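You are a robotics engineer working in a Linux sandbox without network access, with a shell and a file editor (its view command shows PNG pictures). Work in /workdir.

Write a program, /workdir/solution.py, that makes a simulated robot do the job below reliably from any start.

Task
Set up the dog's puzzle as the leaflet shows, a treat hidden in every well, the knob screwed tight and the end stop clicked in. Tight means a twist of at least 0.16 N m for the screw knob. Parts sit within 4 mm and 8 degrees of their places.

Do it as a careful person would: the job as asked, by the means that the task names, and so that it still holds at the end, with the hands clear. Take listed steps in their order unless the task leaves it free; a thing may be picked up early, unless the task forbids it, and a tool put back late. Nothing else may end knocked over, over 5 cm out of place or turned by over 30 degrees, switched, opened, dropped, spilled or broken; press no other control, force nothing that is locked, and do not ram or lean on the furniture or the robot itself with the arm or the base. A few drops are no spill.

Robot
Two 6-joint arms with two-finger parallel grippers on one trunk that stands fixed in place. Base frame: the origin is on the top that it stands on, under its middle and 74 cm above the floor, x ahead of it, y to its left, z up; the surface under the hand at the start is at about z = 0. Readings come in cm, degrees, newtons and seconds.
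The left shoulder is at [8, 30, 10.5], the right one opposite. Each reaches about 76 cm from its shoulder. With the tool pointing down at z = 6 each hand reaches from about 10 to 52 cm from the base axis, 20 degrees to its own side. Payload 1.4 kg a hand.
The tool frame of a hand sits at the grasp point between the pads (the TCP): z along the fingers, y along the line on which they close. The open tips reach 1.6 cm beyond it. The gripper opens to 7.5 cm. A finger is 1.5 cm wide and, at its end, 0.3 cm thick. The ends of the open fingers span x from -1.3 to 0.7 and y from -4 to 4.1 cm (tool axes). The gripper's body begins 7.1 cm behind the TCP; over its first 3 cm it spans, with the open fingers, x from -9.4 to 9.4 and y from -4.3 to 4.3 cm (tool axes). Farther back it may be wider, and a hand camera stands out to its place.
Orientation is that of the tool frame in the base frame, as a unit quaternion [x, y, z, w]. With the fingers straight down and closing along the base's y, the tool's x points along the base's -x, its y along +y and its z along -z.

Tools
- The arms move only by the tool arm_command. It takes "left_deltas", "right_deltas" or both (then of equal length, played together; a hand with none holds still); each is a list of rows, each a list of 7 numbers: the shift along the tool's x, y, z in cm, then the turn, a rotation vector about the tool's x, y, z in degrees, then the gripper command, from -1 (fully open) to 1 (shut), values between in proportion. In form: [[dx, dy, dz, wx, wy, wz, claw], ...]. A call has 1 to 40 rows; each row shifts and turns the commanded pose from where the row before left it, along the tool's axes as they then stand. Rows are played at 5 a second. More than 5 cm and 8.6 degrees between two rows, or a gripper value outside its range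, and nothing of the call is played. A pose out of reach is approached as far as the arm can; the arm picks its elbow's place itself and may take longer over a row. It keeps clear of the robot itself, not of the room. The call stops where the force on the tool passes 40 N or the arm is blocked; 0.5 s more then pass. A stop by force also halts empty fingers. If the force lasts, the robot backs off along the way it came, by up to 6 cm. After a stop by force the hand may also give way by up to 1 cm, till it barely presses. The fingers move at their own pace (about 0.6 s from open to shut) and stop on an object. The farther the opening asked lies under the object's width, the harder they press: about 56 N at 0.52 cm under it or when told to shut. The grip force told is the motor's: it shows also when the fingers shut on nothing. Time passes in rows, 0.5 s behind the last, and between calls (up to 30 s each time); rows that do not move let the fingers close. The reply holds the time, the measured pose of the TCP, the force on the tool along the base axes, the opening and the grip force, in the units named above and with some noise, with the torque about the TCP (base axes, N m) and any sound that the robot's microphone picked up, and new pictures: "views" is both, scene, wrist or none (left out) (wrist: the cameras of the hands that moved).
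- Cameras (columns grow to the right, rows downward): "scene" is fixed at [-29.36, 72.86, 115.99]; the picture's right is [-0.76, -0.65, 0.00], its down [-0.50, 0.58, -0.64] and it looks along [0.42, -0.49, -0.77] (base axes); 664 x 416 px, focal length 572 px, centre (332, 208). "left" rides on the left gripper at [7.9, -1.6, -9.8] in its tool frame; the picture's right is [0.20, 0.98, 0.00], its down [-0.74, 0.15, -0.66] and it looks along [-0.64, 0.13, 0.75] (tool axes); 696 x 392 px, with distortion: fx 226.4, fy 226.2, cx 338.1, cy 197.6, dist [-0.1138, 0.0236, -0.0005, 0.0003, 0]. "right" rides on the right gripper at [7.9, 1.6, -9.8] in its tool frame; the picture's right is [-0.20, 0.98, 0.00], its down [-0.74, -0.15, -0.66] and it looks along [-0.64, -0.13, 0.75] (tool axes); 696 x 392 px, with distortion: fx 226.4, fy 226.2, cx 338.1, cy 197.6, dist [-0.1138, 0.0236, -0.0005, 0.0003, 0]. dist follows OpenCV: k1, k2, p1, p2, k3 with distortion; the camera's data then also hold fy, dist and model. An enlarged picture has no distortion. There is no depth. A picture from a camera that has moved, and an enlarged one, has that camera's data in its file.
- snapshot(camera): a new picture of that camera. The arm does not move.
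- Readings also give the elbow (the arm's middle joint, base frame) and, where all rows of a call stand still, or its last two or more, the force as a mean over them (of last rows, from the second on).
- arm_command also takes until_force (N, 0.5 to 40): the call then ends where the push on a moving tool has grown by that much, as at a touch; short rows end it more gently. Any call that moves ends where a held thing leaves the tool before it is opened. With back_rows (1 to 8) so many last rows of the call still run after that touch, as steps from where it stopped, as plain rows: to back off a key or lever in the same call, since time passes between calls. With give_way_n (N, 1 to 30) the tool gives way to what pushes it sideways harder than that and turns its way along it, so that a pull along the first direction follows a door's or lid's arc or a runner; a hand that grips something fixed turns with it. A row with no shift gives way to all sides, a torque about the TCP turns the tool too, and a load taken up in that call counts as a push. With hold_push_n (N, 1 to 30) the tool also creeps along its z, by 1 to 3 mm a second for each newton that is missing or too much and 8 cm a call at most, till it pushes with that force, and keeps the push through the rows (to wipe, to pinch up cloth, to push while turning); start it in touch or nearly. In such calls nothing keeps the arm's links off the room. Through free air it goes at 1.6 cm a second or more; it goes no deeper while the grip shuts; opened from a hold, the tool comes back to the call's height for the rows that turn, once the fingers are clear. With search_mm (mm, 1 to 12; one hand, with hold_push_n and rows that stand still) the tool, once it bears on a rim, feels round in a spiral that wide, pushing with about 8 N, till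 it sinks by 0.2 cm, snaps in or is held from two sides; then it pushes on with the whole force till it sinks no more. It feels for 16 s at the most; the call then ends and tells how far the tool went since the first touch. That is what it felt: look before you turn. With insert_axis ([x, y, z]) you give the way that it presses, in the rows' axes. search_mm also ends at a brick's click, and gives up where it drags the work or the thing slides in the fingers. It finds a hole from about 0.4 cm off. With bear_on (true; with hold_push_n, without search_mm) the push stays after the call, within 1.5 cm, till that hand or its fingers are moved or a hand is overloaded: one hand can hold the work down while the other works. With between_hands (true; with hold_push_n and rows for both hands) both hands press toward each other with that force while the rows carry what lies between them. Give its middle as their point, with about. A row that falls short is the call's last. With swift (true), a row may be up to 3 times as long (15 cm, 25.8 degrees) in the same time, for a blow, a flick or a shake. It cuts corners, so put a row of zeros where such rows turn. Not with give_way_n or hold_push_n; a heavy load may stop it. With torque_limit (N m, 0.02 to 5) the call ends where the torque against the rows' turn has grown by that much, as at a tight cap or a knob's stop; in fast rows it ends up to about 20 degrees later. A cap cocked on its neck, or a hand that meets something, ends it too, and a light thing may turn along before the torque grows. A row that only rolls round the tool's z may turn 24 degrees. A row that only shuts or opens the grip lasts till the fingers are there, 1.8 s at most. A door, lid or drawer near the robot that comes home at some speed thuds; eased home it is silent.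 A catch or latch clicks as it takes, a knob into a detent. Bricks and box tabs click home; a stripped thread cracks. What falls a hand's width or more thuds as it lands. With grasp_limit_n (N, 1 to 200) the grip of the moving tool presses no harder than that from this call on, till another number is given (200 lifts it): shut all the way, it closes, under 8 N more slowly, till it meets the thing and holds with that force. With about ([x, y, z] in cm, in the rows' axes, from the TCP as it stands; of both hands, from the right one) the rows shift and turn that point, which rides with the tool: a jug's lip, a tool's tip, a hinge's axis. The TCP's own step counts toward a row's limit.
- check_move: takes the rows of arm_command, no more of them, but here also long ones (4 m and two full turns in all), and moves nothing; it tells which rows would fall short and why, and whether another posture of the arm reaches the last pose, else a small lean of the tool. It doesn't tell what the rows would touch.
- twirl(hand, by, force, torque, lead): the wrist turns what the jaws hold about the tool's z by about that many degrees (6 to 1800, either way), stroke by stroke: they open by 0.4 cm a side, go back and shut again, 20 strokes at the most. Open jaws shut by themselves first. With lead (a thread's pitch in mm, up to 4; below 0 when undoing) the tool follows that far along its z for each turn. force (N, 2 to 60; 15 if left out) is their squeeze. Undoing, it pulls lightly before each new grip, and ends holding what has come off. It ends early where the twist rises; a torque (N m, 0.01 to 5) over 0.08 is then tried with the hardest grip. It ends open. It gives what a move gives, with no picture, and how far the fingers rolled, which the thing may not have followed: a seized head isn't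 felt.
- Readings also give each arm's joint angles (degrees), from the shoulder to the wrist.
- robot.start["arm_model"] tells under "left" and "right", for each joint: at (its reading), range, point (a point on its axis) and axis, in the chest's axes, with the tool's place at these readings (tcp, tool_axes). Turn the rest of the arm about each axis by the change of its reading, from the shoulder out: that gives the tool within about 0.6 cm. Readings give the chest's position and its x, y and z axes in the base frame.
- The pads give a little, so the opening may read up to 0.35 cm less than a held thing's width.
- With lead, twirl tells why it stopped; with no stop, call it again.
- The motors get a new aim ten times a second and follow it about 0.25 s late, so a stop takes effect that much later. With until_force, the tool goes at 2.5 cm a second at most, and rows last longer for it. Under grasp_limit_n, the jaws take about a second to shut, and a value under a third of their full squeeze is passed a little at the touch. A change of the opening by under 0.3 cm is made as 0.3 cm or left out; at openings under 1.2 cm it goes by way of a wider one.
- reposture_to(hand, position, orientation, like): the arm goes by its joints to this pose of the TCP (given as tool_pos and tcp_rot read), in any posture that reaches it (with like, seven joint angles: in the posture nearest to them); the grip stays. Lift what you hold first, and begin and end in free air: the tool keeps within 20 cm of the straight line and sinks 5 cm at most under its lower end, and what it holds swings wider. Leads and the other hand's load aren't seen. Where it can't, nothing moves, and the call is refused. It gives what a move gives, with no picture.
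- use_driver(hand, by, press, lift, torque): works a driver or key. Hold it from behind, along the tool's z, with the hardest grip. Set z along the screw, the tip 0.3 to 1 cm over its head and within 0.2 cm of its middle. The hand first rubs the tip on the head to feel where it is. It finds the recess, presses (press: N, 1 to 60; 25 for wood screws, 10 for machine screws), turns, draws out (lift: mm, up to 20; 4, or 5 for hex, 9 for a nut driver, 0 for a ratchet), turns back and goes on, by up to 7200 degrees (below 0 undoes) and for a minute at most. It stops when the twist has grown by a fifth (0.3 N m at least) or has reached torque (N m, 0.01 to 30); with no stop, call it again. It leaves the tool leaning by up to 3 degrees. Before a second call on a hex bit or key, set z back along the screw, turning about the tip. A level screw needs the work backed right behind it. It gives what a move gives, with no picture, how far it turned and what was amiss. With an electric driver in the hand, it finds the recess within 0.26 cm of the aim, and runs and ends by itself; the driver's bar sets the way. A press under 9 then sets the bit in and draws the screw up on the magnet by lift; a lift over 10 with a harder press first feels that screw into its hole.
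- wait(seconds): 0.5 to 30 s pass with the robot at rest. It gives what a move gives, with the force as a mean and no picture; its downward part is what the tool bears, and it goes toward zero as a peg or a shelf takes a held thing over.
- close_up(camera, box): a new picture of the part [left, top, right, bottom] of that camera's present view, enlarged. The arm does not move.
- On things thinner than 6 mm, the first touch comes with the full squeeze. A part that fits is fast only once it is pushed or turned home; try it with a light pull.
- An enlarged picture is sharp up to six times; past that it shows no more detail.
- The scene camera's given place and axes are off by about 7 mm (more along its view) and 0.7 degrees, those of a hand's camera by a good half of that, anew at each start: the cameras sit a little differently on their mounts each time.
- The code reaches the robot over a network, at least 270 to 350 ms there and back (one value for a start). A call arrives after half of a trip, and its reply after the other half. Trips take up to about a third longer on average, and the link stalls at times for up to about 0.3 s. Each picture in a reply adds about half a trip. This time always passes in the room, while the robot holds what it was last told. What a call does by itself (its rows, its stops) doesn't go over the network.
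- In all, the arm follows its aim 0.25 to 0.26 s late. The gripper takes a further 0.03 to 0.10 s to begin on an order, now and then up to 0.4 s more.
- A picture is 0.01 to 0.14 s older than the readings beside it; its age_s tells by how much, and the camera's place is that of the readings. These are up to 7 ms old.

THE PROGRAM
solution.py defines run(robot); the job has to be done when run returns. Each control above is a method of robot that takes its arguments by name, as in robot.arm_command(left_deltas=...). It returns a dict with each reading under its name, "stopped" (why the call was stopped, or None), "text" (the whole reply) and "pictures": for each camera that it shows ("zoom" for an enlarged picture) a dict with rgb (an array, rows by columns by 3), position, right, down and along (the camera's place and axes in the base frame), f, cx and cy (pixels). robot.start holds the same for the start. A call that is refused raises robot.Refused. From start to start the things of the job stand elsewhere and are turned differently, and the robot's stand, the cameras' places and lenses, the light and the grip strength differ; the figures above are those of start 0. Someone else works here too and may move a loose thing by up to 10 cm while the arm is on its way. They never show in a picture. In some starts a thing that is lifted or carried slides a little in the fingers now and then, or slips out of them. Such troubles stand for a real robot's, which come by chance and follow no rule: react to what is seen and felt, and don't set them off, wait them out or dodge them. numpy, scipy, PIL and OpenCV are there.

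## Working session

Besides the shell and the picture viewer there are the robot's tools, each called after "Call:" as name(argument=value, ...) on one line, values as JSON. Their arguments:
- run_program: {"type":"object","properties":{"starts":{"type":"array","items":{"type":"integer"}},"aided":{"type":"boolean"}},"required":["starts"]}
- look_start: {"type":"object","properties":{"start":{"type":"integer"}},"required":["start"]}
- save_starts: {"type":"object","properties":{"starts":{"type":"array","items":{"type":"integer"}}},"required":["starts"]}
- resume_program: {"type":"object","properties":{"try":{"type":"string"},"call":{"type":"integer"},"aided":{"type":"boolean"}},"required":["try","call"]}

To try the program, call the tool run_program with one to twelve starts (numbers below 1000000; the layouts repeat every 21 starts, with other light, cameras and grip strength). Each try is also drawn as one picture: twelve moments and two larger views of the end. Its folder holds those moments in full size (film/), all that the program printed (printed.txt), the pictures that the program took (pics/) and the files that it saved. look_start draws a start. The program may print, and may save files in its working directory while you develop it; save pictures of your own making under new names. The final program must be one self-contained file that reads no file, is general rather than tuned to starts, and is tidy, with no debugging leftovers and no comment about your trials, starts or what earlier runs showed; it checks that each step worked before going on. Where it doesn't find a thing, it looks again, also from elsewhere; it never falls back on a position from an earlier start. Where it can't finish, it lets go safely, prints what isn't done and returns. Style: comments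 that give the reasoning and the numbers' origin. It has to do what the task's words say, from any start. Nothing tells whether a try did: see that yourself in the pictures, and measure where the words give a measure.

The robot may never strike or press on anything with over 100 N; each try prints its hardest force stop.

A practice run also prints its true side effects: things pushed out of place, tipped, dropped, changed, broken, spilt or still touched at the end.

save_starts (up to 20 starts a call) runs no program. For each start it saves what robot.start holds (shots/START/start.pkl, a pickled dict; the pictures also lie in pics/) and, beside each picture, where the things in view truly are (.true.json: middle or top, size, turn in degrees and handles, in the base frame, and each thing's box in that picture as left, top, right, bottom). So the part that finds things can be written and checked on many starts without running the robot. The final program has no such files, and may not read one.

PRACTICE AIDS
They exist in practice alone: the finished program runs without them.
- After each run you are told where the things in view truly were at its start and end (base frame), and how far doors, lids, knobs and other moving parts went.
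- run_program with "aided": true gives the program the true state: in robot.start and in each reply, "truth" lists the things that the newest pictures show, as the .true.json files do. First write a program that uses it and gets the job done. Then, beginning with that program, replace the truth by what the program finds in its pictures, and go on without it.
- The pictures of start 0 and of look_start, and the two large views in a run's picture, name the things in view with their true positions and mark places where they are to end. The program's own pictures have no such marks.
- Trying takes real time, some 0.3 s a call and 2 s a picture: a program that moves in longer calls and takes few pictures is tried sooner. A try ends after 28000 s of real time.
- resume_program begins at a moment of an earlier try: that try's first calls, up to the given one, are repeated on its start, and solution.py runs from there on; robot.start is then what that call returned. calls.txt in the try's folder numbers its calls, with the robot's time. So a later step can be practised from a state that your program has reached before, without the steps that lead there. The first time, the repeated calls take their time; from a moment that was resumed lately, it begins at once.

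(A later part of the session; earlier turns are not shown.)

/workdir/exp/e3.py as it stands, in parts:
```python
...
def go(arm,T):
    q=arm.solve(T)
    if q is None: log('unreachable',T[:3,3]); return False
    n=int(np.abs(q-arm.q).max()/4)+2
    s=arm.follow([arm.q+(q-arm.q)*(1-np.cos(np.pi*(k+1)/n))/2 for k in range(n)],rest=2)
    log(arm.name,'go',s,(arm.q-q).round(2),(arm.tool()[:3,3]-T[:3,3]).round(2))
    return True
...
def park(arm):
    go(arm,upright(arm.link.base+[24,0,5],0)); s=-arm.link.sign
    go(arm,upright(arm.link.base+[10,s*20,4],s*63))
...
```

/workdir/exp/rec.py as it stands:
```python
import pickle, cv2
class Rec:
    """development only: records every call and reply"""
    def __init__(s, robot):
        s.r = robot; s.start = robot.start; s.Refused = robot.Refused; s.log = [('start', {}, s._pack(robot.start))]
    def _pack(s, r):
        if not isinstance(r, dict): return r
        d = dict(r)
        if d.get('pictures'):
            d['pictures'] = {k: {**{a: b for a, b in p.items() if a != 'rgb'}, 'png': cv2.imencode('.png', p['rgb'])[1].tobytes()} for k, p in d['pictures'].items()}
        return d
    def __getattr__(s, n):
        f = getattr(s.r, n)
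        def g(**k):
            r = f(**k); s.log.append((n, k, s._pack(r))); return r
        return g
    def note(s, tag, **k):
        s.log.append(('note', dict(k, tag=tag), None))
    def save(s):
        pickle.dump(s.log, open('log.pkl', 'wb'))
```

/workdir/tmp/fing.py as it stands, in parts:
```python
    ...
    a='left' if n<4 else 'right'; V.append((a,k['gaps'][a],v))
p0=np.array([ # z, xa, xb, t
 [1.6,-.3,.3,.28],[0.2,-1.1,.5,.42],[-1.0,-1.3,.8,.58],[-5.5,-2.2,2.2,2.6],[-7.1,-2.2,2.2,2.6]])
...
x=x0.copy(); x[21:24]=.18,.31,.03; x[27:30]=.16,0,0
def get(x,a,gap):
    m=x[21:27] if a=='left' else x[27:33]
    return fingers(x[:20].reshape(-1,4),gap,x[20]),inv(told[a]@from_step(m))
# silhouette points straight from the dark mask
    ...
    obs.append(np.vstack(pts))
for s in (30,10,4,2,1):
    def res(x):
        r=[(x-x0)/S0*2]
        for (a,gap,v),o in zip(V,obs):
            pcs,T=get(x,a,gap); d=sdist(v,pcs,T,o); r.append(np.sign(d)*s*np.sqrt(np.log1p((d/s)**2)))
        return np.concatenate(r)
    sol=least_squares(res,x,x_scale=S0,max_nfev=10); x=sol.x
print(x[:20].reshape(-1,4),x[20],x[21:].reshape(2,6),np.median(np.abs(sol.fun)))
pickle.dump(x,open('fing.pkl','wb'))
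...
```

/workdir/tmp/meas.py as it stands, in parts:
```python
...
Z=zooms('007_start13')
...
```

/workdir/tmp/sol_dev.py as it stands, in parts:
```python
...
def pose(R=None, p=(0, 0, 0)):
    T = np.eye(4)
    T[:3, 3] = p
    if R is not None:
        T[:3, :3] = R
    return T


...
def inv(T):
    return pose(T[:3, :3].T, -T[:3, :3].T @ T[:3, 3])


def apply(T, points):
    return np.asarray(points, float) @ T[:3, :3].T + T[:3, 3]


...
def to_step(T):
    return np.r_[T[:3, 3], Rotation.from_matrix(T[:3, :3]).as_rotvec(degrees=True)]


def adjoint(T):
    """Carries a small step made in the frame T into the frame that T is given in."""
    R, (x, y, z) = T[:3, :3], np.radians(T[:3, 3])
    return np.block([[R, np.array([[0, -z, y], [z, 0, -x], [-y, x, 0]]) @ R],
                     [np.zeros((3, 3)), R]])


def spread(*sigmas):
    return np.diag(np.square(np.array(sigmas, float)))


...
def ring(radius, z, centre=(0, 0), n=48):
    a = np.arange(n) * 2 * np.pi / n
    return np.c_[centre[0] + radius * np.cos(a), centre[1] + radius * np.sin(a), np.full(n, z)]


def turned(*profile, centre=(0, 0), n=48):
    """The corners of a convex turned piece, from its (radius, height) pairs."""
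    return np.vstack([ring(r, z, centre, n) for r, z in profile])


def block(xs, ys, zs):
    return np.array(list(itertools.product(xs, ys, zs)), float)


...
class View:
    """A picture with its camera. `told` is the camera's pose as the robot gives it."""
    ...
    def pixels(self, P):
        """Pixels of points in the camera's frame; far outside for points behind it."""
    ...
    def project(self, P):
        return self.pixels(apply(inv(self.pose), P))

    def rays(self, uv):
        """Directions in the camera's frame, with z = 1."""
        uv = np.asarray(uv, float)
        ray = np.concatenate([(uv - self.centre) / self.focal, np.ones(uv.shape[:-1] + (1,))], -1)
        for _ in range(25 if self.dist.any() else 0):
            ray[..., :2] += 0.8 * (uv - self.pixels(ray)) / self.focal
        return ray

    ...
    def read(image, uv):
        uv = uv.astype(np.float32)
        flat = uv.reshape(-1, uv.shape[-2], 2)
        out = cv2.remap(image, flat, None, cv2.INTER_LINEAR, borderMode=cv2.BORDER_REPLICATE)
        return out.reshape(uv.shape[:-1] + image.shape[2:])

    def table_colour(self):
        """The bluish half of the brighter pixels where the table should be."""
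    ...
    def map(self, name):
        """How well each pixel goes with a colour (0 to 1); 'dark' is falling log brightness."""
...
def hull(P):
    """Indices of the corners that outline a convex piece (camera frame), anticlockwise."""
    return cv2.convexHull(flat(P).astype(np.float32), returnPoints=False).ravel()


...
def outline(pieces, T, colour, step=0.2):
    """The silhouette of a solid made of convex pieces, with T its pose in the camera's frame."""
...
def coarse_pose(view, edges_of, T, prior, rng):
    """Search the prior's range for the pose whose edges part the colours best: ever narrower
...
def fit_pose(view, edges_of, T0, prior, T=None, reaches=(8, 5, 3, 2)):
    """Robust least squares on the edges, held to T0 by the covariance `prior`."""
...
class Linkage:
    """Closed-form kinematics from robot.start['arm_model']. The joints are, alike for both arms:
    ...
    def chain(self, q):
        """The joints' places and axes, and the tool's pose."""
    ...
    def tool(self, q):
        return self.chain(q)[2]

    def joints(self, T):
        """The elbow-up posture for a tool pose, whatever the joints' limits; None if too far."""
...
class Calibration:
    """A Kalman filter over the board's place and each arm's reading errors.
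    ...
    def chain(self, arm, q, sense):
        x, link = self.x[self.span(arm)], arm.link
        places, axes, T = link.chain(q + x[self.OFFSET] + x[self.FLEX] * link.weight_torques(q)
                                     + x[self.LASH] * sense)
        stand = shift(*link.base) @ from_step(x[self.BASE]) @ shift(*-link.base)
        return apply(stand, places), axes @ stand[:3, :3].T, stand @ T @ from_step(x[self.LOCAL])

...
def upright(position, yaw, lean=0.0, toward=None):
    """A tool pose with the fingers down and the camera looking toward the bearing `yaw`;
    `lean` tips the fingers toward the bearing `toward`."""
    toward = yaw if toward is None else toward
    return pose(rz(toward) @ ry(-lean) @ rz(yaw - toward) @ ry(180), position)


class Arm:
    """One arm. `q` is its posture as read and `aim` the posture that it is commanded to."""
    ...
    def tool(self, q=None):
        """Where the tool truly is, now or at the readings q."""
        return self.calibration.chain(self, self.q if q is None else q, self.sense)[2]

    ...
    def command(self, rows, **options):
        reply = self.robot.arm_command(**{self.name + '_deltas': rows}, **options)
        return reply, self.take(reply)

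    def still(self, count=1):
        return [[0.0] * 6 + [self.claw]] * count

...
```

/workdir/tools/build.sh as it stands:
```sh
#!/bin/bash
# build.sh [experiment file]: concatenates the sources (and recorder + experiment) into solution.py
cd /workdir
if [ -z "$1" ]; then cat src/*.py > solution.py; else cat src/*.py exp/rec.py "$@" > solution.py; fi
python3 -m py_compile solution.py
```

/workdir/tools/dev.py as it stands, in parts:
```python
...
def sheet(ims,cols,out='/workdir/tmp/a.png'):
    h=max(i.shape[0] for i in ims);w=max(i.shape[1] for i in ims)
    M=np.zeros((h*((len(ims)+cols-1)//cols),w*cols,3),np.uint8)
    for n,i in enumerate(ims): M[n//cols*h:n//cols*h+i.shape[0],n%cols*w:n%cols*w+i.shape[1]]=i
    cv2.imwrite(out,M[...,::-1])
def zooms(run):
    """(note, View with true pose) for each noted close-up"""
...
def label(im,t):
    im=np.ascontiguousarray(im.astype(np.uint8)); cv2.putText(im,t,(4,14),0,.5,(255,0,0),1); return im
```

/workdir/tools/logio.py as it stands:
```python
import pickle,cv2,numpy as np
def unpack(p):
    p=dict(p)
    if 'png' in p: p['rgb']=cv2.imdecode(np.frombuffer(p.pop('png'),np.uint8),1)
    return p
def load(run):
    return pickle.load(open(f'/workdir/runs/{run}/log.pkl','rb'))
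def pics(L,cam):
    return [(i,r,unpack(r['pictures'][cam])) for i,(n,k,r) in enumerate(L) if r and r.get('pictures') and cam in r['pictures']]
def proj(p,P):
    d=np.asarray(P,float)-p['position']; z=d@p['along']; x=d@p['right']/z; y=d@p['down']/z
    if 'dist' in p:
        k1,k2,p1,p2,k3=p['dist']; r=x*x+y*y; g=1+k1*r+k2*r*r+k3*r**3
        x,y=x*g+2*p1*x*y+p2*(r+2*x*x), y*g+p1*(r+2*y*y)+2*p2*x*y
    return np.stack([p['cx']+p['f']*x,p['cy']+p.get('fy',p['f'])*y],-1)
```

```bash
cd /workdir/tmp && cat > fing0.py <<'E'
from meas import *
W=[z for z in zooms('006_start13') if z[0]['tag']=='fingers']
def tri(obs):
    def res(p):
        return np.concatenate([v.pixels(apply(inv(k['mount']),[p[0],s*(g/2+p[1]),p[2]]))-u for (k,v),g,s,u in obs])
    s=least_squares(res,[0,0,0]); return s.x.round(2),np.abs(s.fun).max().round(1)
print('A',tri([(Z[0],7.49,-1,(392,54)),(Z[1],7.49,1,(348,50)),(Z[2],4,-1,(381,50)),(Z[3],4,1,(351,50)),(Z[4],1.51,-1,(294,33)),(Z[4],1.51,1,(439,59))]))
print('tip',tri([(Z[0],7.49,-1,(375,45)),(Z[1],7.49,1,(362,47)),(Z[2],4,-1,(363,42)),(Z[3],4,1,(368,47))]))
print('B',tri([(Z[0],7.49,-1,(391,130)),(Z[1],7.49,1,(312,128)),(Z[3],4,1,(323,135)),(Z[4],1.51,1,(417,135))]))
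print('C',tri([(Z[0],7.49,-1,(240,187)),(Z[1],7.49,1,(487,228)),(Z[2],4,-1,(262,190)),(Z[3],4,1,(467,228)),(Z[4],1.51,-1,(193,182)),(Z[4],1.51,1,(536,238))]))
print('D outer shoulder',tri([(W[0],7.5,-1,(45,290)),(W[1],5,-1,(113,297)),(W[2],2.5,-1,(179,304)),(W[3],0,-1,(246,313))]))
print('E inner shoulder',tri([(W[0],7.5,-1,(149,301)),(W[1],5,-1,(217,308)),(W[2],2.5,-1,(280,316))]))
print('F',tri([(W[0],7.5,-1,(69,262)),(W[1],5,-1,(135,268)),(W[2],2.5,-1,(192,275)),(W[0],7.5,1,(581,297)),(W[1],5,1,(538,297)),(W[2],2.5,1,(490,293))]))
print('far edge of inner face', [ (apply(W[0][0]['mount'],W[0][1].rays(u)*t).round(2)) for u in ([212,365],[431,335]) for t in [ (s*3.75-W[0][0]['mount'][1,3])/(W[0][0]['mount'][:3,:3]@W[0][1].rays(u))[1] for s in ([-1] if u[0]<300 else [1])]])
for i,us,s in ((0,[(385,190),(365,290),(345,388),(350,110),(290,235),(215,385)],-1),(1,[(303,200),(295,300),(290,388),(370,100),(420,220),(490,388)],1)):
    k,v=Z[i]; M=k['mount']
    for u in us:
        d=M[:3,:3]@v.rays(u); print(i,u,(M[:3,3]+d*(s*3.745-M[1,3])/d[1]).round(2))
print(to_step(inv(Z[0][0]['told'])@Z[0][0]['mount']),Z[0][0]['told'])
E
python3 fing0.py
```

```text
A (array([ 0.66, -0.02,  1.57]), np.float64(2.3))
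tip (array([0.67, 0.15, 1.65]), np.float64(1.5))
B (array([-0.4 , -0.01,  1.64]), np.float64(7.2))
C (array([ 0.75,  0.69, -1.16]), np.float64(10.0))
D outer shoulder (array([ 0.75,  2.32, -6.01]), np.float64(1.8))
E inner shoulder (array([ 0.96,  0.33, -6.13]), np.float64(0.8))
F (array([ 0.38,  2.54, -4.81]), np.float64(15.4))
far edge of inner face [array([-5.36, -3.75, -4.67]), array([-3.87,  3.75, -3.59])]
0 (385, 190) [-1.07 -3.74  1.59]
0 (365, 290) [-1.74 -3.74  0.68]
0 (345, 388) [-2.36 -3.74 -0.2 ]
0 (350, 110) [ 0.94 -3.74  0.02]
0 (290, 235) [ 0.99 -3.74 -1.91]
0 (215, 385) [ 1.09 -3.74 -3.7 ]
1 (303, 200) [-1.03  3.74  1.05]
1 (295, 300) [-1.73  3.74  0.16]
1 (290, 388) [-2.28  3.74 -0.64]
1 (370, 100) [0.71 3.74 0.63]
1 (420, 220) [ 0.81  3.74 -1.3 ]
1 (490, 388) [ 0.92  3.74 -3.34]
[0.123 0.354 0.036 0.41  0.336 0.177] [[ 0.204 -0.739 -0.642  7.858]
 [ 0.979  0.155  0.133 -1.583]
 [ 0.001 -0.656  0.755 -9.682]
 [ 0.     0.     0.     1.   ]]
```

```bash
cd /workdir/tmp && python3 - <<'E'
s=open('fing.py').read()
a=s.index("p0=np.array"); b=s.index("def get(")
s=s[:a]+'''p0=np.array([ # z, xa, xb, t front, t back
 [1.6,-.5,.68,.25,.25],[1.0,-1.2,.7,.35,.3],[-1.1,-2.7,.75,.68,.4],[-5.0,-5.4,.75,2.35,1],[-6.1,-5.4,.8,2.35,1]])
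def fingers(p,gap,y0=0):
    out=[]
    for s in(-1,1):
        sec=[np.array([[xa,0,z],[xb,0,z],[xb,t,z],[xa,tb,z]])*[1,s,1]+[0,s*(gap/2+y0),0] for z,xa,xb,t,tb in p]
        out+=[np.vstack(sec[i:i+2]) for i in range(len(sec)-1)]
    return out
x0=np.r_[p0.ravel(),0,np.zeros(12)]; S0=np.r_[np.tile([.3,.4,.05,.3,.2],5),.02,[.1]*3,[.2]*3,[.1]*3,[.2]*3]; S0[0]=.01; S0[2]=.01
for j,a in ((26,0),(32,25)): x0[j:j+6]=to_step(inv(Z[a][0]['told'])@Z[a][0]['mount'])
x=x0.copy()
'''+s[b:]
s=s.replace("x[21:27] if a=='left' else x[27:33]","x[26:32] if a=='left' else x[32:38]").replace("x[:20].reshape(-1,4),gap,x[20]","x[:25].reshape(-1,5),gap,x[25]").replace("x[:20].reshape(-1,4),x[20],x[21:]","x[:25].reshape(-1,5),x[25],x0[26:],x[26:]").replace("(30,10,4,2,1)","(8,4,2,1,1)").replace("r=[(x-x0)/S0*2]","r=[(x-x0)/S0*4]")
open('fing.py','w').write(s)
E
time python3 fing.py
```

```text
[[ 1.6   -0.392  0.682  0.279  0.245]
 [ 0.897 -1.081  0.687  0.404 -0.003]
 [-1.138 -2.661  0.708  0.748  0.395]
 [-5.259 -5.148  0.73   2.439  0.999]
 [-6.059 -5.4    0.797  2.464  1.   ]] 0.0009021039194187093 [ 0.123  0.354  0.036  0.41   0.336  0.177  0.167 -0.045  0.12   0.109 -0.113 -0.099] [[ 0.165  0.393 -0.129  0.448  0.138  0.425]
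 [ 0.114 -0.142  0.222  0.13   0.203 -0.111]] 0.4949194471291609
real	0m20.786s
user	0m25.034s
sys	0m0.304s
```

View /workdir/tmp/a.png

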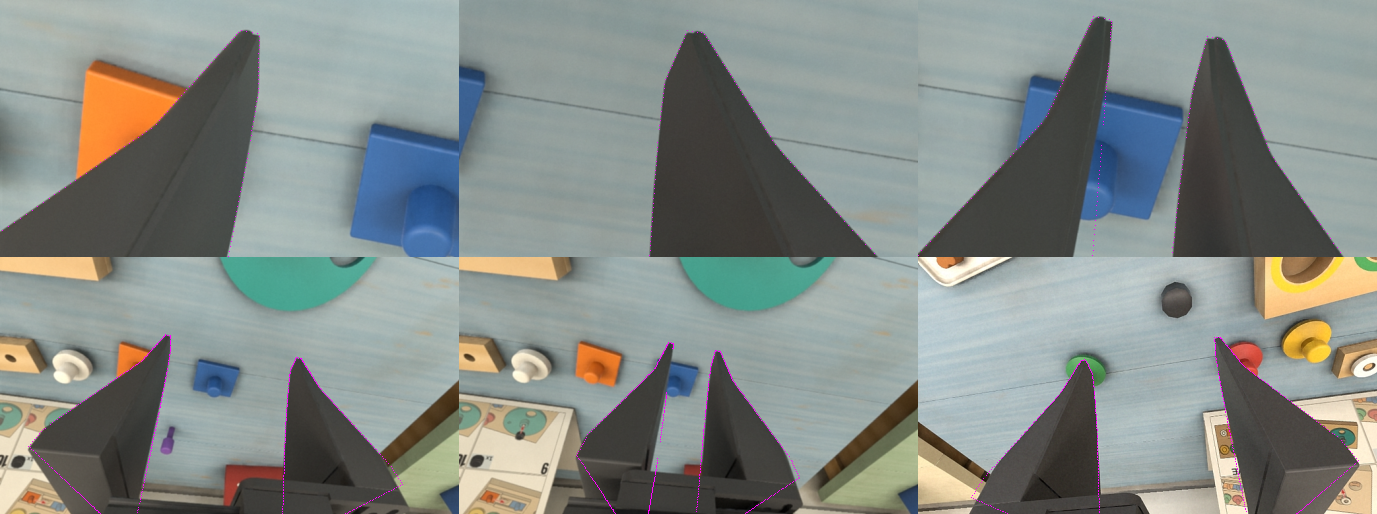

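```bash
cd /workdir/tmp && python3 - <<'E'
s=open('fing.py').read()
s=s.replace("[1.6,-.5,.68,.25,.25],[1.0,-1.2,.7,.35,.3],[-1.1,-2.7,.75,.68,.4],[-5.0,-5.4,.75,2.35,1],[-6.1,-5.4,.8,2.35,1]","[1.6,-.4,.68,.28,0],[.9,-1.1,.7,.4,0],[-1.14,-2.7,.71,.75,.1],[-5.2,-5.2,.73,2.4,.3],[-6.1,-5.4,.8,2.4,.3]")
s=s.replace("[[xa,0,z],[xb,0,z],[xb,t,z],[xa,tb,z]]","[[xa,tb,z],[xb,0,z],[xb,t,z],[xa,tb+.2,z]]")
s+='''
p=x[:25].reshape(-1,5); out=[]
for st in range(20):
    D=pickle.load(open(f'/workdir/shots/{st}/start.pkl','rb'))
    for a in('left','right'):
        v=View(D['pictures'][a]); read=pose(Rotation.from_quat(D[a+'_tcp_rot']).as_matrix(),D[a+'_tool_pos']); M=inv(read)@v.told
        v.white=v.table_colour(); pcs=fingers(p,7.5)
        def eo(T):
            e=outline(pcs,T,'dark',.1); return e[e.point[:,2]>-4]
        prior=adjoint(M)@spread(.35,.35,.35,.4,.4,.4)@adjoint(M).T
        f=fit_pose(v,eo,inv(M),prior,coarse_pose(v,eo,inv(M),prior,np.random.default_rng(0)))
        out.append(np.r_[apply(M@f.T,[0,0,0]),to_step(M@f.T)[3:],f.share,M[:3,3]])
out=np.array(out); print(out[:8]); 
for k in(0,1): print('mean',out[k::2].mean(0),'\\nsd',out[k::2].std(0),out[k::2,6].min())
'''
open('fing.py','w').write(s)
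E
time python3 fing.py
```

```text
[[ 1.6   -0.392  0.681  0.279 -0.003]
 [ 0.605 -1.301  0.68   0.456 -0.012]
 [-1.13  -2.884  0.698  0.751  0.058]
 [-5.252 -5.415  0.717  2.445  0.221]
 [-6.05  -5.397  0.796  2.462  0.298]] -0.0003333811217032177 [ 0.123  0.354  0.036  0.41   0.336  0.177  0.167 -0.045  0.12   0.109 -0.113 -0.099] [[ 0.161  0.393 -0.116  0.449  0.145  0.435]
 [ 0.117 -0.142  0.235  0.132  0.199 -0.12 ]] 0.4394965069035448
[[ 0.136 -0.004 -0.134 -0.061 -0.107 -0.017  0.924  7.851 -1.662 -9.716]
 [-0.159  0.463 -0.222 -0.227 -0.284 -0.107  0.917  7.823  1.678 -9.755]
 [ 0.556  0.2   -0.222  0.139  0.012 -0.34   0.874  7.885 -1.588 -9.679]
 [ 0.031 -0.216 -0.173 -0.069 -0.135  0.147  0.876  7.9    1.554 -9.765]
 [ 0.194  0.301  0.147 -0.115 -0.122 -0.049  0.928  7.891 -1.578 -9.71 ]
 [-0.037 -0.346  0.264 -0.139 -0.105  0.233  0.869  7.9    1.574 -9.77 ]
 [-0.543 -0.023  0.001  0.28  -0.234 -0.118  0.921  7.848 -1.603 -9.682]
 [ 0.131  0.158 -0.127  0.032 -0.273 -0.02   0.899  7.909  1.555 -9.789]]
mean [-0.016  0.015 -0.023  0.031 -0.12  -0.048  0.905  7.845 -1.627 -9.691] 
sd [0.421 0.272 0.392 0.219 0.148 0.129 0.023 0.052 0.036 0.054] 0.8628158844765343
mean [-0.104 -0.011 -0.058 -0.054 -0.19   0.036  0.897  7.863  1.629 -9.787] 
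sd [0.358 0.275 0.335 0.157 0.129 0.151 0.023 0.049 0.053 0.017] 0.8618181818181818
real	0m26.857s
user	0m30.597s
sys	0m0.511s
```

```bash
cd /workdir
cat > exp/e5run.py <<'E'
def run(robot):
    global ARMS
    R=Rec(robot); cal=Calibration(); ARMS=L,Rr=Arm(R,'left',cal),Arm(R,'right',cal)
    v=View(robot.start['pictures']['scene'])
    def shot(tag,P,h,**k):
        u=v.project(np.array([P],float))[0]; R.note(tag,**k)
        R.close_up(camera='scene',box=[int(max(u[0]-h*1.6,0)),int(max(u[1]-h,0)),int(min(u[0]+h*1.6,663)),int(min(u[1]+h,415))])
    try:
        shot('mast',[-3,0,12],70)
        for arm,other in ((L,Rr),(Rr,L)):
            if (v.pose[1,3]>0)!=(arm is L): continue
            park(other)
            for yaw,lean in ((0,0),(90,0),(-90,0),(45,20),(-45,20),(0,45)):
                T=upright(arm.link.base+[27,0,9],yaw,lean,0)
                if go(arm,T): shot('grip',apply(T,[0,0,-9]),68,read=arm.link.tool(arm.q))
            out=[]
            for T in (upright(arm.link.base+[22,arm.link.sign*18,5],arm.link.sign*70),upright(arm.link.base+[36,arm.link.sign*8,5],0,15)):
                go(arm,T); aim=arm.aim.copy()
                for step,n in ((.1,18),(-.1,22),(.3,7),(-.3,7)):
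                    for i in range(n):
                        d=to_step(inv(arm.link.tool(aim))@arm.link.tool(aim+step)); aim=aim+step
                        arm.command([[*map(float,d),-1.]]); out.append(np.r_[aim,arm.q])
                    arm.command(arm.still(5)); out.append(np.r_[aim,arm.q])
                arm.aim=aim
            np.save('steps.npy',np.array(out)); park(arm)
        t=[t for t in robot.start['truth'] if 'ring' in t['name']][0]['centre']
        shot('leaflet',[t[0]+12,t[1]+5,12],95)
    finally: R.save()
E
tools/build.sh exp/e3.py exp/e5run.py
```

```text
(no output)
```

Call:
run_program(starts=[0,13], aided=true)

```text
start 0: the program ran to its end; ended at 170 s after 130 calls; force stops 0; side effects: none; picture: runs/008_start0/film.png
truly, at the start (base frame, cm): dog puzzle board middle [29.1, 3.5, 3.9], turned -89.0 degrees; bone shaped treat middle [30.9, -21.6, 1.1], turned -15.0 degrees; bone shaped treat middle [29.8, -26.4, 1.1], turned -9.0 degrees; bone shaped treat middle [28.7, -31.1, 1.1], turned -17.0 degrees; bone shaped treat middle [27.6, -35.9, 1.1], turned -21.0 degrees; bone shaped treat middle [36.2, -22.8, 1.1], turned -5.0 degrees; bone shaped treat middle [35.1, -27.6, 1.1], turned -12.0 degrees; bone shaped treat middle [33.9, -32.4, 1.1], turned -11.0 degrees; bone shaped treat middle [32.8, -37.1, 1.1], turned -12.0 degrees; red stopper middle [4.3, -10.3, 2.0], turned 16.0 degrees; green stopper middle [42.9, -47.4, 2.0], turned -100.0 degrees; yellow stopper middle [45.5, -32.0, 2.0], turned -9.0 degrees; blue slide middle [54.2, 30.8, 1.6], turned 80.0 degrees; orange slide middle [46.7, 46.1, 1.6], turned 177.0 degrees; spacer ring middle [46.4, -4.9, 2.3], turned -92.0 degrees; puzzle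 disc middle [22.9, 34.9, 1.4], turned 143.0 degrees
truly, at the end (base frame, cm): dog puzzle board middle [29.1, 3.5, 3.9], turned -89.0 degrees; bone shaped treat middle [30.9, -21.6, 1.1], turned -15.0 degrees; bone shaped treat middle [29.8, -26.4, 1.1], turned -9.0 degrees; bone shaped treat middle [28.7, -31.1, 1.1], turned -17.0 degrees; bone shaped treat middle [27.6, -35.9, 1.1], turned -21.0 degrees; bone shaped treat middle [36.2, -22.8, 1.1], turned -5.0 degrees; bone shaped treat middle [35.1, -27.6, 1.1], turned -12.0 degrees; bone shaped treat middle [33.9, -32.4, 1.1], turned -11.0 degrees; bone shaped treat middle [32.8, -37.1, 1.1], turned -12.0 degrees; red stopper middle [4.3, -10.3, 2.0], turned 16.0 degrees; green stopper middle [42.9, -47.4, 2.0], turned -100.0 degrees; yellow stopper middle [45.5, -32.0, 2.0], turned -9.0 degrees; blue slide middle [54.2, 30.8, 1.6], turned 80.0 degrees; orange slide middle [46.7, 46.1, 1.6], turned 177.0 degrees; spacer ring middle [46.4, -4.9, 2.3], turned -92.0 degrees; puzzle disc middle [22.9, 34.9, 1.4], turned 143.0 degrees

start 13: the program ran to its end; ended at 163 s after 130 calls; force stops 0; side effects: none; picture: runs/008_start13/film.png
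truly, at the start (base frame, cm): dog puzzle board middle [23.0, -1.6, 3.9], turned -84.0 degrees; bone shaped treat middle [15.4, -34.2, 1.1], turned 7.0 degrees; bone shaped treat middle [16.1, -39.0, 1.1], turned 13.0 degrees; bone shaped treat middle [16.9, -43.8, 1.1], turned 5.0 degrees; bone shaped treat middle [17.7, -48.7, 1.1], turned 1.0 degrees; bone shaped treat middle [20.7, -33.3, 1.1], turned 17.0 degrees; bone shaped treat middle [21.5, -38.2, 1.1], turned 10.0 degrees; bone shaped treat middle [22.2, -43.0, 1.1], turned 12.0 degrees; bone shaped treat middle [23.0, -47.8, 1.1], turned 10.0 degrees; red stopper middle [41.5, -20.8, 2.0], turned -9.0 degrees; yellow stopper middle [40.0, -13.5, 2.0], turned -97.0 degrees; blue slide middle [42.4, 30.0, 1.6], turned -93.0 degrees; orange slide middle [42.1, 20.1, 1.6], turned -10.0 degrees; spacer ring middle [44.3, -6.2, 2.3], turned -85.0 degrees; puzzle disc middle [23.6, 34.8, 1.4], turned 173.0 degrees; locking peg middle [54.6, 24.5, 2.3], turned -124.0 degrees
truly, at the end (base frame, cm): dog puzzle board middle [23.0, -1.6, 3.9], turned -84.0 degrees; bone shaped treat middle [15.4, -34.2, 1.1], turned 7.0 degrees; bone shaped treat middle [16.1, -39.0, 1.1], turned 13.0 degrees; bone shaped treat middle [16.9, -43.8, 1.1], turned 5.0 degrees; bone shaped treat middle [17.7, -48.7, 1.1], turned 1.0 degrees; bone shaped treat middle [20.7, -33.3, 1.1], turned 17.0 degrees; bone shaped treat middle [21.5, -38.2, 1.1], turned 10.0 degrees; bone shaped treat middle [22.2, -43.0, 1.1], turned 12.0 degrees; bone shaped treat middle [23.0, -47.8, 1.1], turned 10.0 degrees; red stopper middle [41.5, -20.8, 2.0], turned -9.0 degrees; green stopper middle [39.5, -40.6, 2.0], turned 111.0 degrees;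 yellow stopper middle [40.0, -13.5, 2.0], turned -97.0 degrees; blue slide middle [42.4, 30.0, 1.6], turned -93.0 degrees; orange slide middle [42.1, 20.1, 1.6], turned -10.0 degrees; spacer ring middle [44.3, -6.2, 2.3], turned -85.0 degrees; puzzle disc middle [23.6, 34.8, 1.4], turned 173.0 degrees
```

```bash
cd /workdir/tmp && cat > st.py <<'E'
import sys; sys.path.insert(0,'/workdir/tools')
from dev import *
ims=[]
for r in ('008_start0','008_start13'):
    d=np.load(f'/workdir/runs/{r}/steps.npy'); row=[]
    for j in range(6):
        im=np.full((230,230,3),255,np.uint8)
        for h,col in ((0,(255,0,0)),(1,(0,0,255))):
            e=d[h*58:(h+1)*58]; a=e[:,j]-e[0,j]; q=e[:,6+j]-e[0,j]
            P=np.c_[50+a*70,170-q*60].astype(np.int32)
            cv2.polylines(im,[P[:42]],False,col,1); cv2.polylines(im,[P[41:]],False,tuple(min(c+170,255) for c in col),1)
            for p in P[:42]: cv2.circle(im,tuple(map(int,p)),1,col,-1)
            t=e[:,j]-e[:,6+j]; print(r,j+1,h,'up %.2f+-%.2f rest %.2f | down %.2f+-%.2f rest %.2f | big up %.2f rest %.2f down %.2f'%(t[13:18].mean(),t[13:18].std(),t[18],t[36:41].mean(),t[36:41].std(),t[41],t[48],t[49],t[56]))
        ims.append(im)
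sheet(ims,6)
G=[]
for r in ('008_start0','008_start13'):
    G+=[label(cv2.resize(v.rgb,None,fx=.66,fy=.66,interpolation=cv2.INTER_AREA),k['tag']) for k,v in zooms(r)]
sheet(G,4,'/workdir/tmp/b.png')
E
python3 st.py
```

```text
008_start0 1 0 up 0.13+-0.10 rest 0.22 | down -0.38+-0.10 rest -0.31 | big up -0.04 rest -0.02 down -0.56
008_start0 1 1 up 0.09+-0.11 rest -0.07 | down -0.18+-0.05 rest -0.09 | big up 0.14 rest 0.09 down -0.22
008_start0 2 0 up 0.42+-0.07 rest 0.39 | down -0.89+-0.09 rest -0.95 | big up 0.38 rest 0.31 down -0.74
008_start0 2 1 up 0.84+-0.03 rest 0.79 | down -0.85+-0.05 rest -0.95 | big up 0.63 rest 0.64 down -0.58
008_start0 3 0 up 0.25+-0.03 rest 0.14 | down -0.43+-0.10 rest -0.42 | big up 0.42 rest 0.45 down -0.34
008_start0 3 1 up -0.07+-0.12 rest -0.04 | down -0.33+-0.16 rest -0.27 | big up 0.04 rest 0.02 down -0.61
008_start0 4 0 up 0.55+-0.11 rest 0.53 | down -0.34+-0.07 rest -0.40 | big up 0.54 rest 0.46 down -0.08
008_start0 4 1 up 0.42+-0.07 rest 0.46 | down -0.24+-0.08 rest -0.37 | big up 0.54 rest 0.55 down -0.33
008_start0 5 0 up 0.67+-0.13 rest 0.81 | down -0.15+-0.11 rest -0.03 | big up 0.67 rest 0.77 down -0.29
008_start0 5 1 up 0.61+-0.14 rest 0.48 | down -0.25+-0.09 rest -0.20 | big up 0.59 rest 0.58 down 0.03
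008_start0 6 0 up 0.41+-0.08 rest 0.42 | down -0.49+-0.03 rest -0.49 | big up 0.24 rest 0.25 down -0.48
008_start0 6 1 up 0.19+-0.10 rest 0.35 | down -0.35+-0.09 rest -0.30 | big up 0.19 rest 0.14 down -0.35
008_start13 1 0 up 0.37+-0.06 rest 0.28 | down 0.01+-0.07 rest 0.05 | big up 0.22 rest 0.22 down -0.09
008_start13 1 1 up 0.25+-0.05 rest 0.24 | down -0.22+-0.03 rest -0.24 | big up 0.26 rest 0.25 down -0.46
008_start13 2 0 up 0.57+-0.11 rest 0.45 | down -0.78+-0.11 rest -0.81 | big up 0.29 rest 0.29 down -0.90
008_start13 2 1 up 0.46+-0.10 rest 0.47 | down -0.79+-0.16 rest -0.77 | big up 0.83 rest 0.72 down -0.69
008_start13 3 0 up -0.15+-0.13 rest -0.11 | down -0.39+-0.09 rest -0.26 | big up 0.18 rest 0.15 down -0.56
008_start13 3 1 up 0.29+-0.07 rest 0.32 | down 0.04+-0.15 rest -0.04 | big up 0.20 rest 0.31 down -0.60
008_start13 4 0 up 0.55+-0.09 rest 0.47 | down -0.27+-0.10 rest -0.38 | big up 0.21 rest 0.23 down -0.45
008_start13 4 1 up 0.11+-0.09 rest 0.14 | down -0.43+-0.16 rest -0.56 | big up 0.29 rest 0.18 down -0.36
008_start13 5 0 up 0.55+-0.09 rest 0.45 | down -0.08+-0.08 rest -0.04 | big up 0.66 rest 0.66 down -0.09
008_start13 5 1 up 0.42+-0.10 rest 0.52 | down -0.53+-0.07 rest -0.61 | big up 0.26 rest 0.29 down -0.84
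008_start13 6 0 up 0.36+-0.06 rest 0.36 | down -0.16+-0.14 rest -0.03 | big up 0.57 rest 0.57 down -0.33
008_start13 6 1 up 0.32+-0.07 rest 0.39 | down -0.41+-0.10 rest -0.29 | big up 0.23 rest 0.22 down -0.49
```

View /workdir/tmp/a.png

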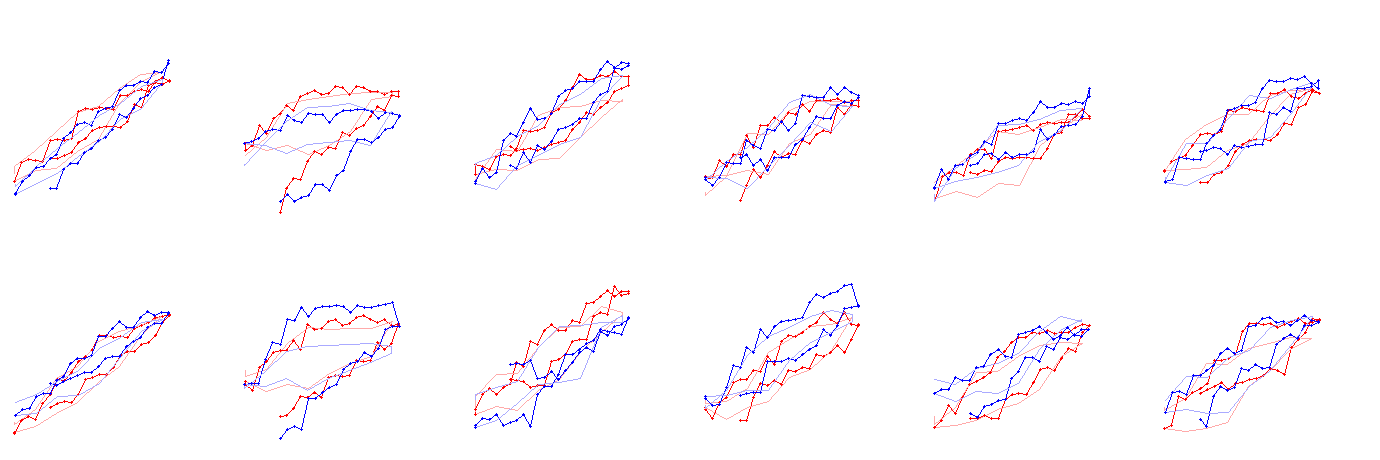

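View /workdir/tmp/b.png

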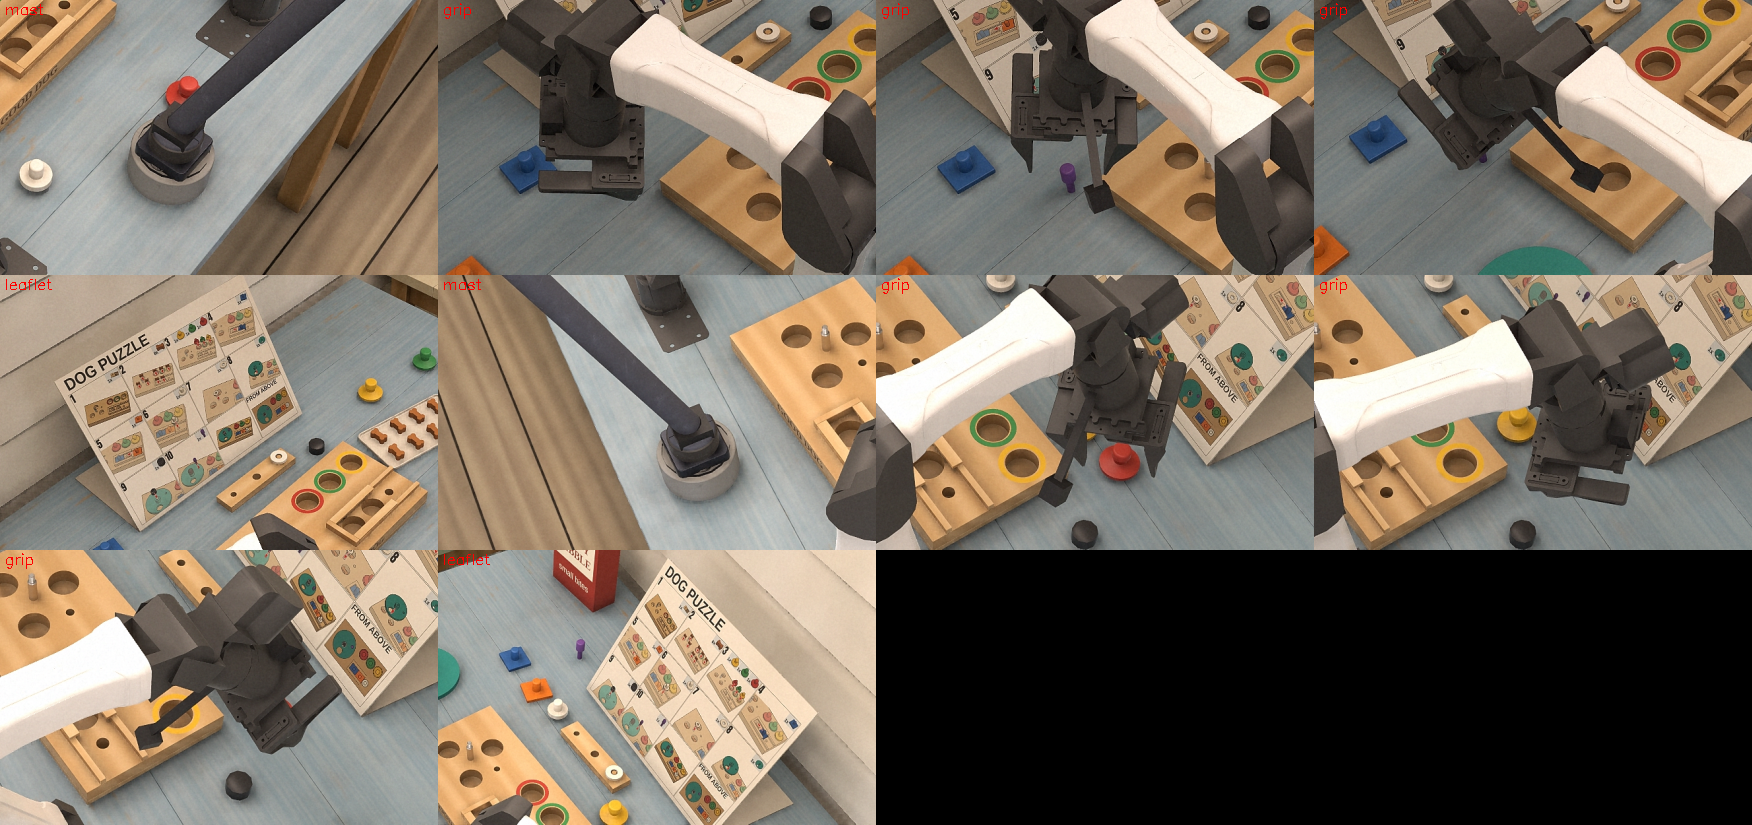

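```bash
cd /workdir/tmp && cat > gm.py <<'E'
import sys; sys.path.insert(0,'/workdir/tools')
from dev import *
G=[]
def wire(im,v,P,col):
    Q=apply(inv(v.pose),P); c=v.pixels(Q[hull(Q)]); cv2.polylines(im,[c.astype(np.int32)],True,col,1)
for r,arm in (('008_start0','left'),('008_start13','right')):
    link=Linkage(load(r)[0][2],arm)
    for k,v in zooms(r):
        im=np.ascontiguousarray((255*(v.rgb/255)**.6).astype(np.uint8))
        if k['tag']=='grip':
            T=k['read']; s=-1 if arm=='left' else 1; q=link.joints(T); pl,ax,_=link.chain(q)
            wire(im,v,apply(T,block((-9,.2),(-4.5,4.5),(-9,-7))),(255,0,0))
            for g in(-1,1):
                wire(im,v,apply(T,block((-11,.8),(g*3.75,g*6.3),(-7.5,-5.3))),(0,255,0))
                wire(im,v,apply(T,np.array([[.7,g*3.75,1.6],[-.4,g*3.75,1.6],[-5.4,g*3.75,-5.3],[.7,g*6.2,-5.3]])),(0,255,255))
            wire(im,v,apply(T,turned((3,-9),(3,-15),centre=(-4.4,0))),(255,255,0))
            wire(im,v,apply(T,np.array([8.6,1.7*s,-10.7])+Rotation.random(200,random_state=0).apply([2,0,0])),(255,0,255))
            F=pose(np.c_[ax[3],np.cross(ax[4],ax[3]),ax[4]],pl[4]); wire(im,v,apply(F,turned((3.2,3),(3.2,-9))),(0,0,255))
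            for p in pl[2:5]: cv2.circle(im,tuple(map(int,v.project(p))),4,(255,0,0),-1)
        elif k['tag']=='mast':
            wire(im,v,turned((4.8,0),(4.8,3.5)),(255,0,0)); wire(im,v,turned((3.5,3.5),(3,10)),(0,255,0))
            wire(im,v,np.vstack([ring(2,9),ring(2,40,(-16,0))]),(0,255,255))
        else: continue
        G.append(cv2.resize(im,None,fx=.8,fy=.8,interpolation=cv2.INTER_AREA))
print(link.upper,link.fore,link.wrist,link.stem,link.tip,link.low,link.high,link.base)
sheet(G,3)
E
python3 gm.py
```

```text
26.403675880452706 25.22980974957996 7.396966670087634 2.001424491246302 [ 4.408  0.002 16.632] [-148.  -88.    2.  -88.  -88. -118.] [173. 118. 175.  88.  88. 118.] [  5.99 -29.99  10.51]
```

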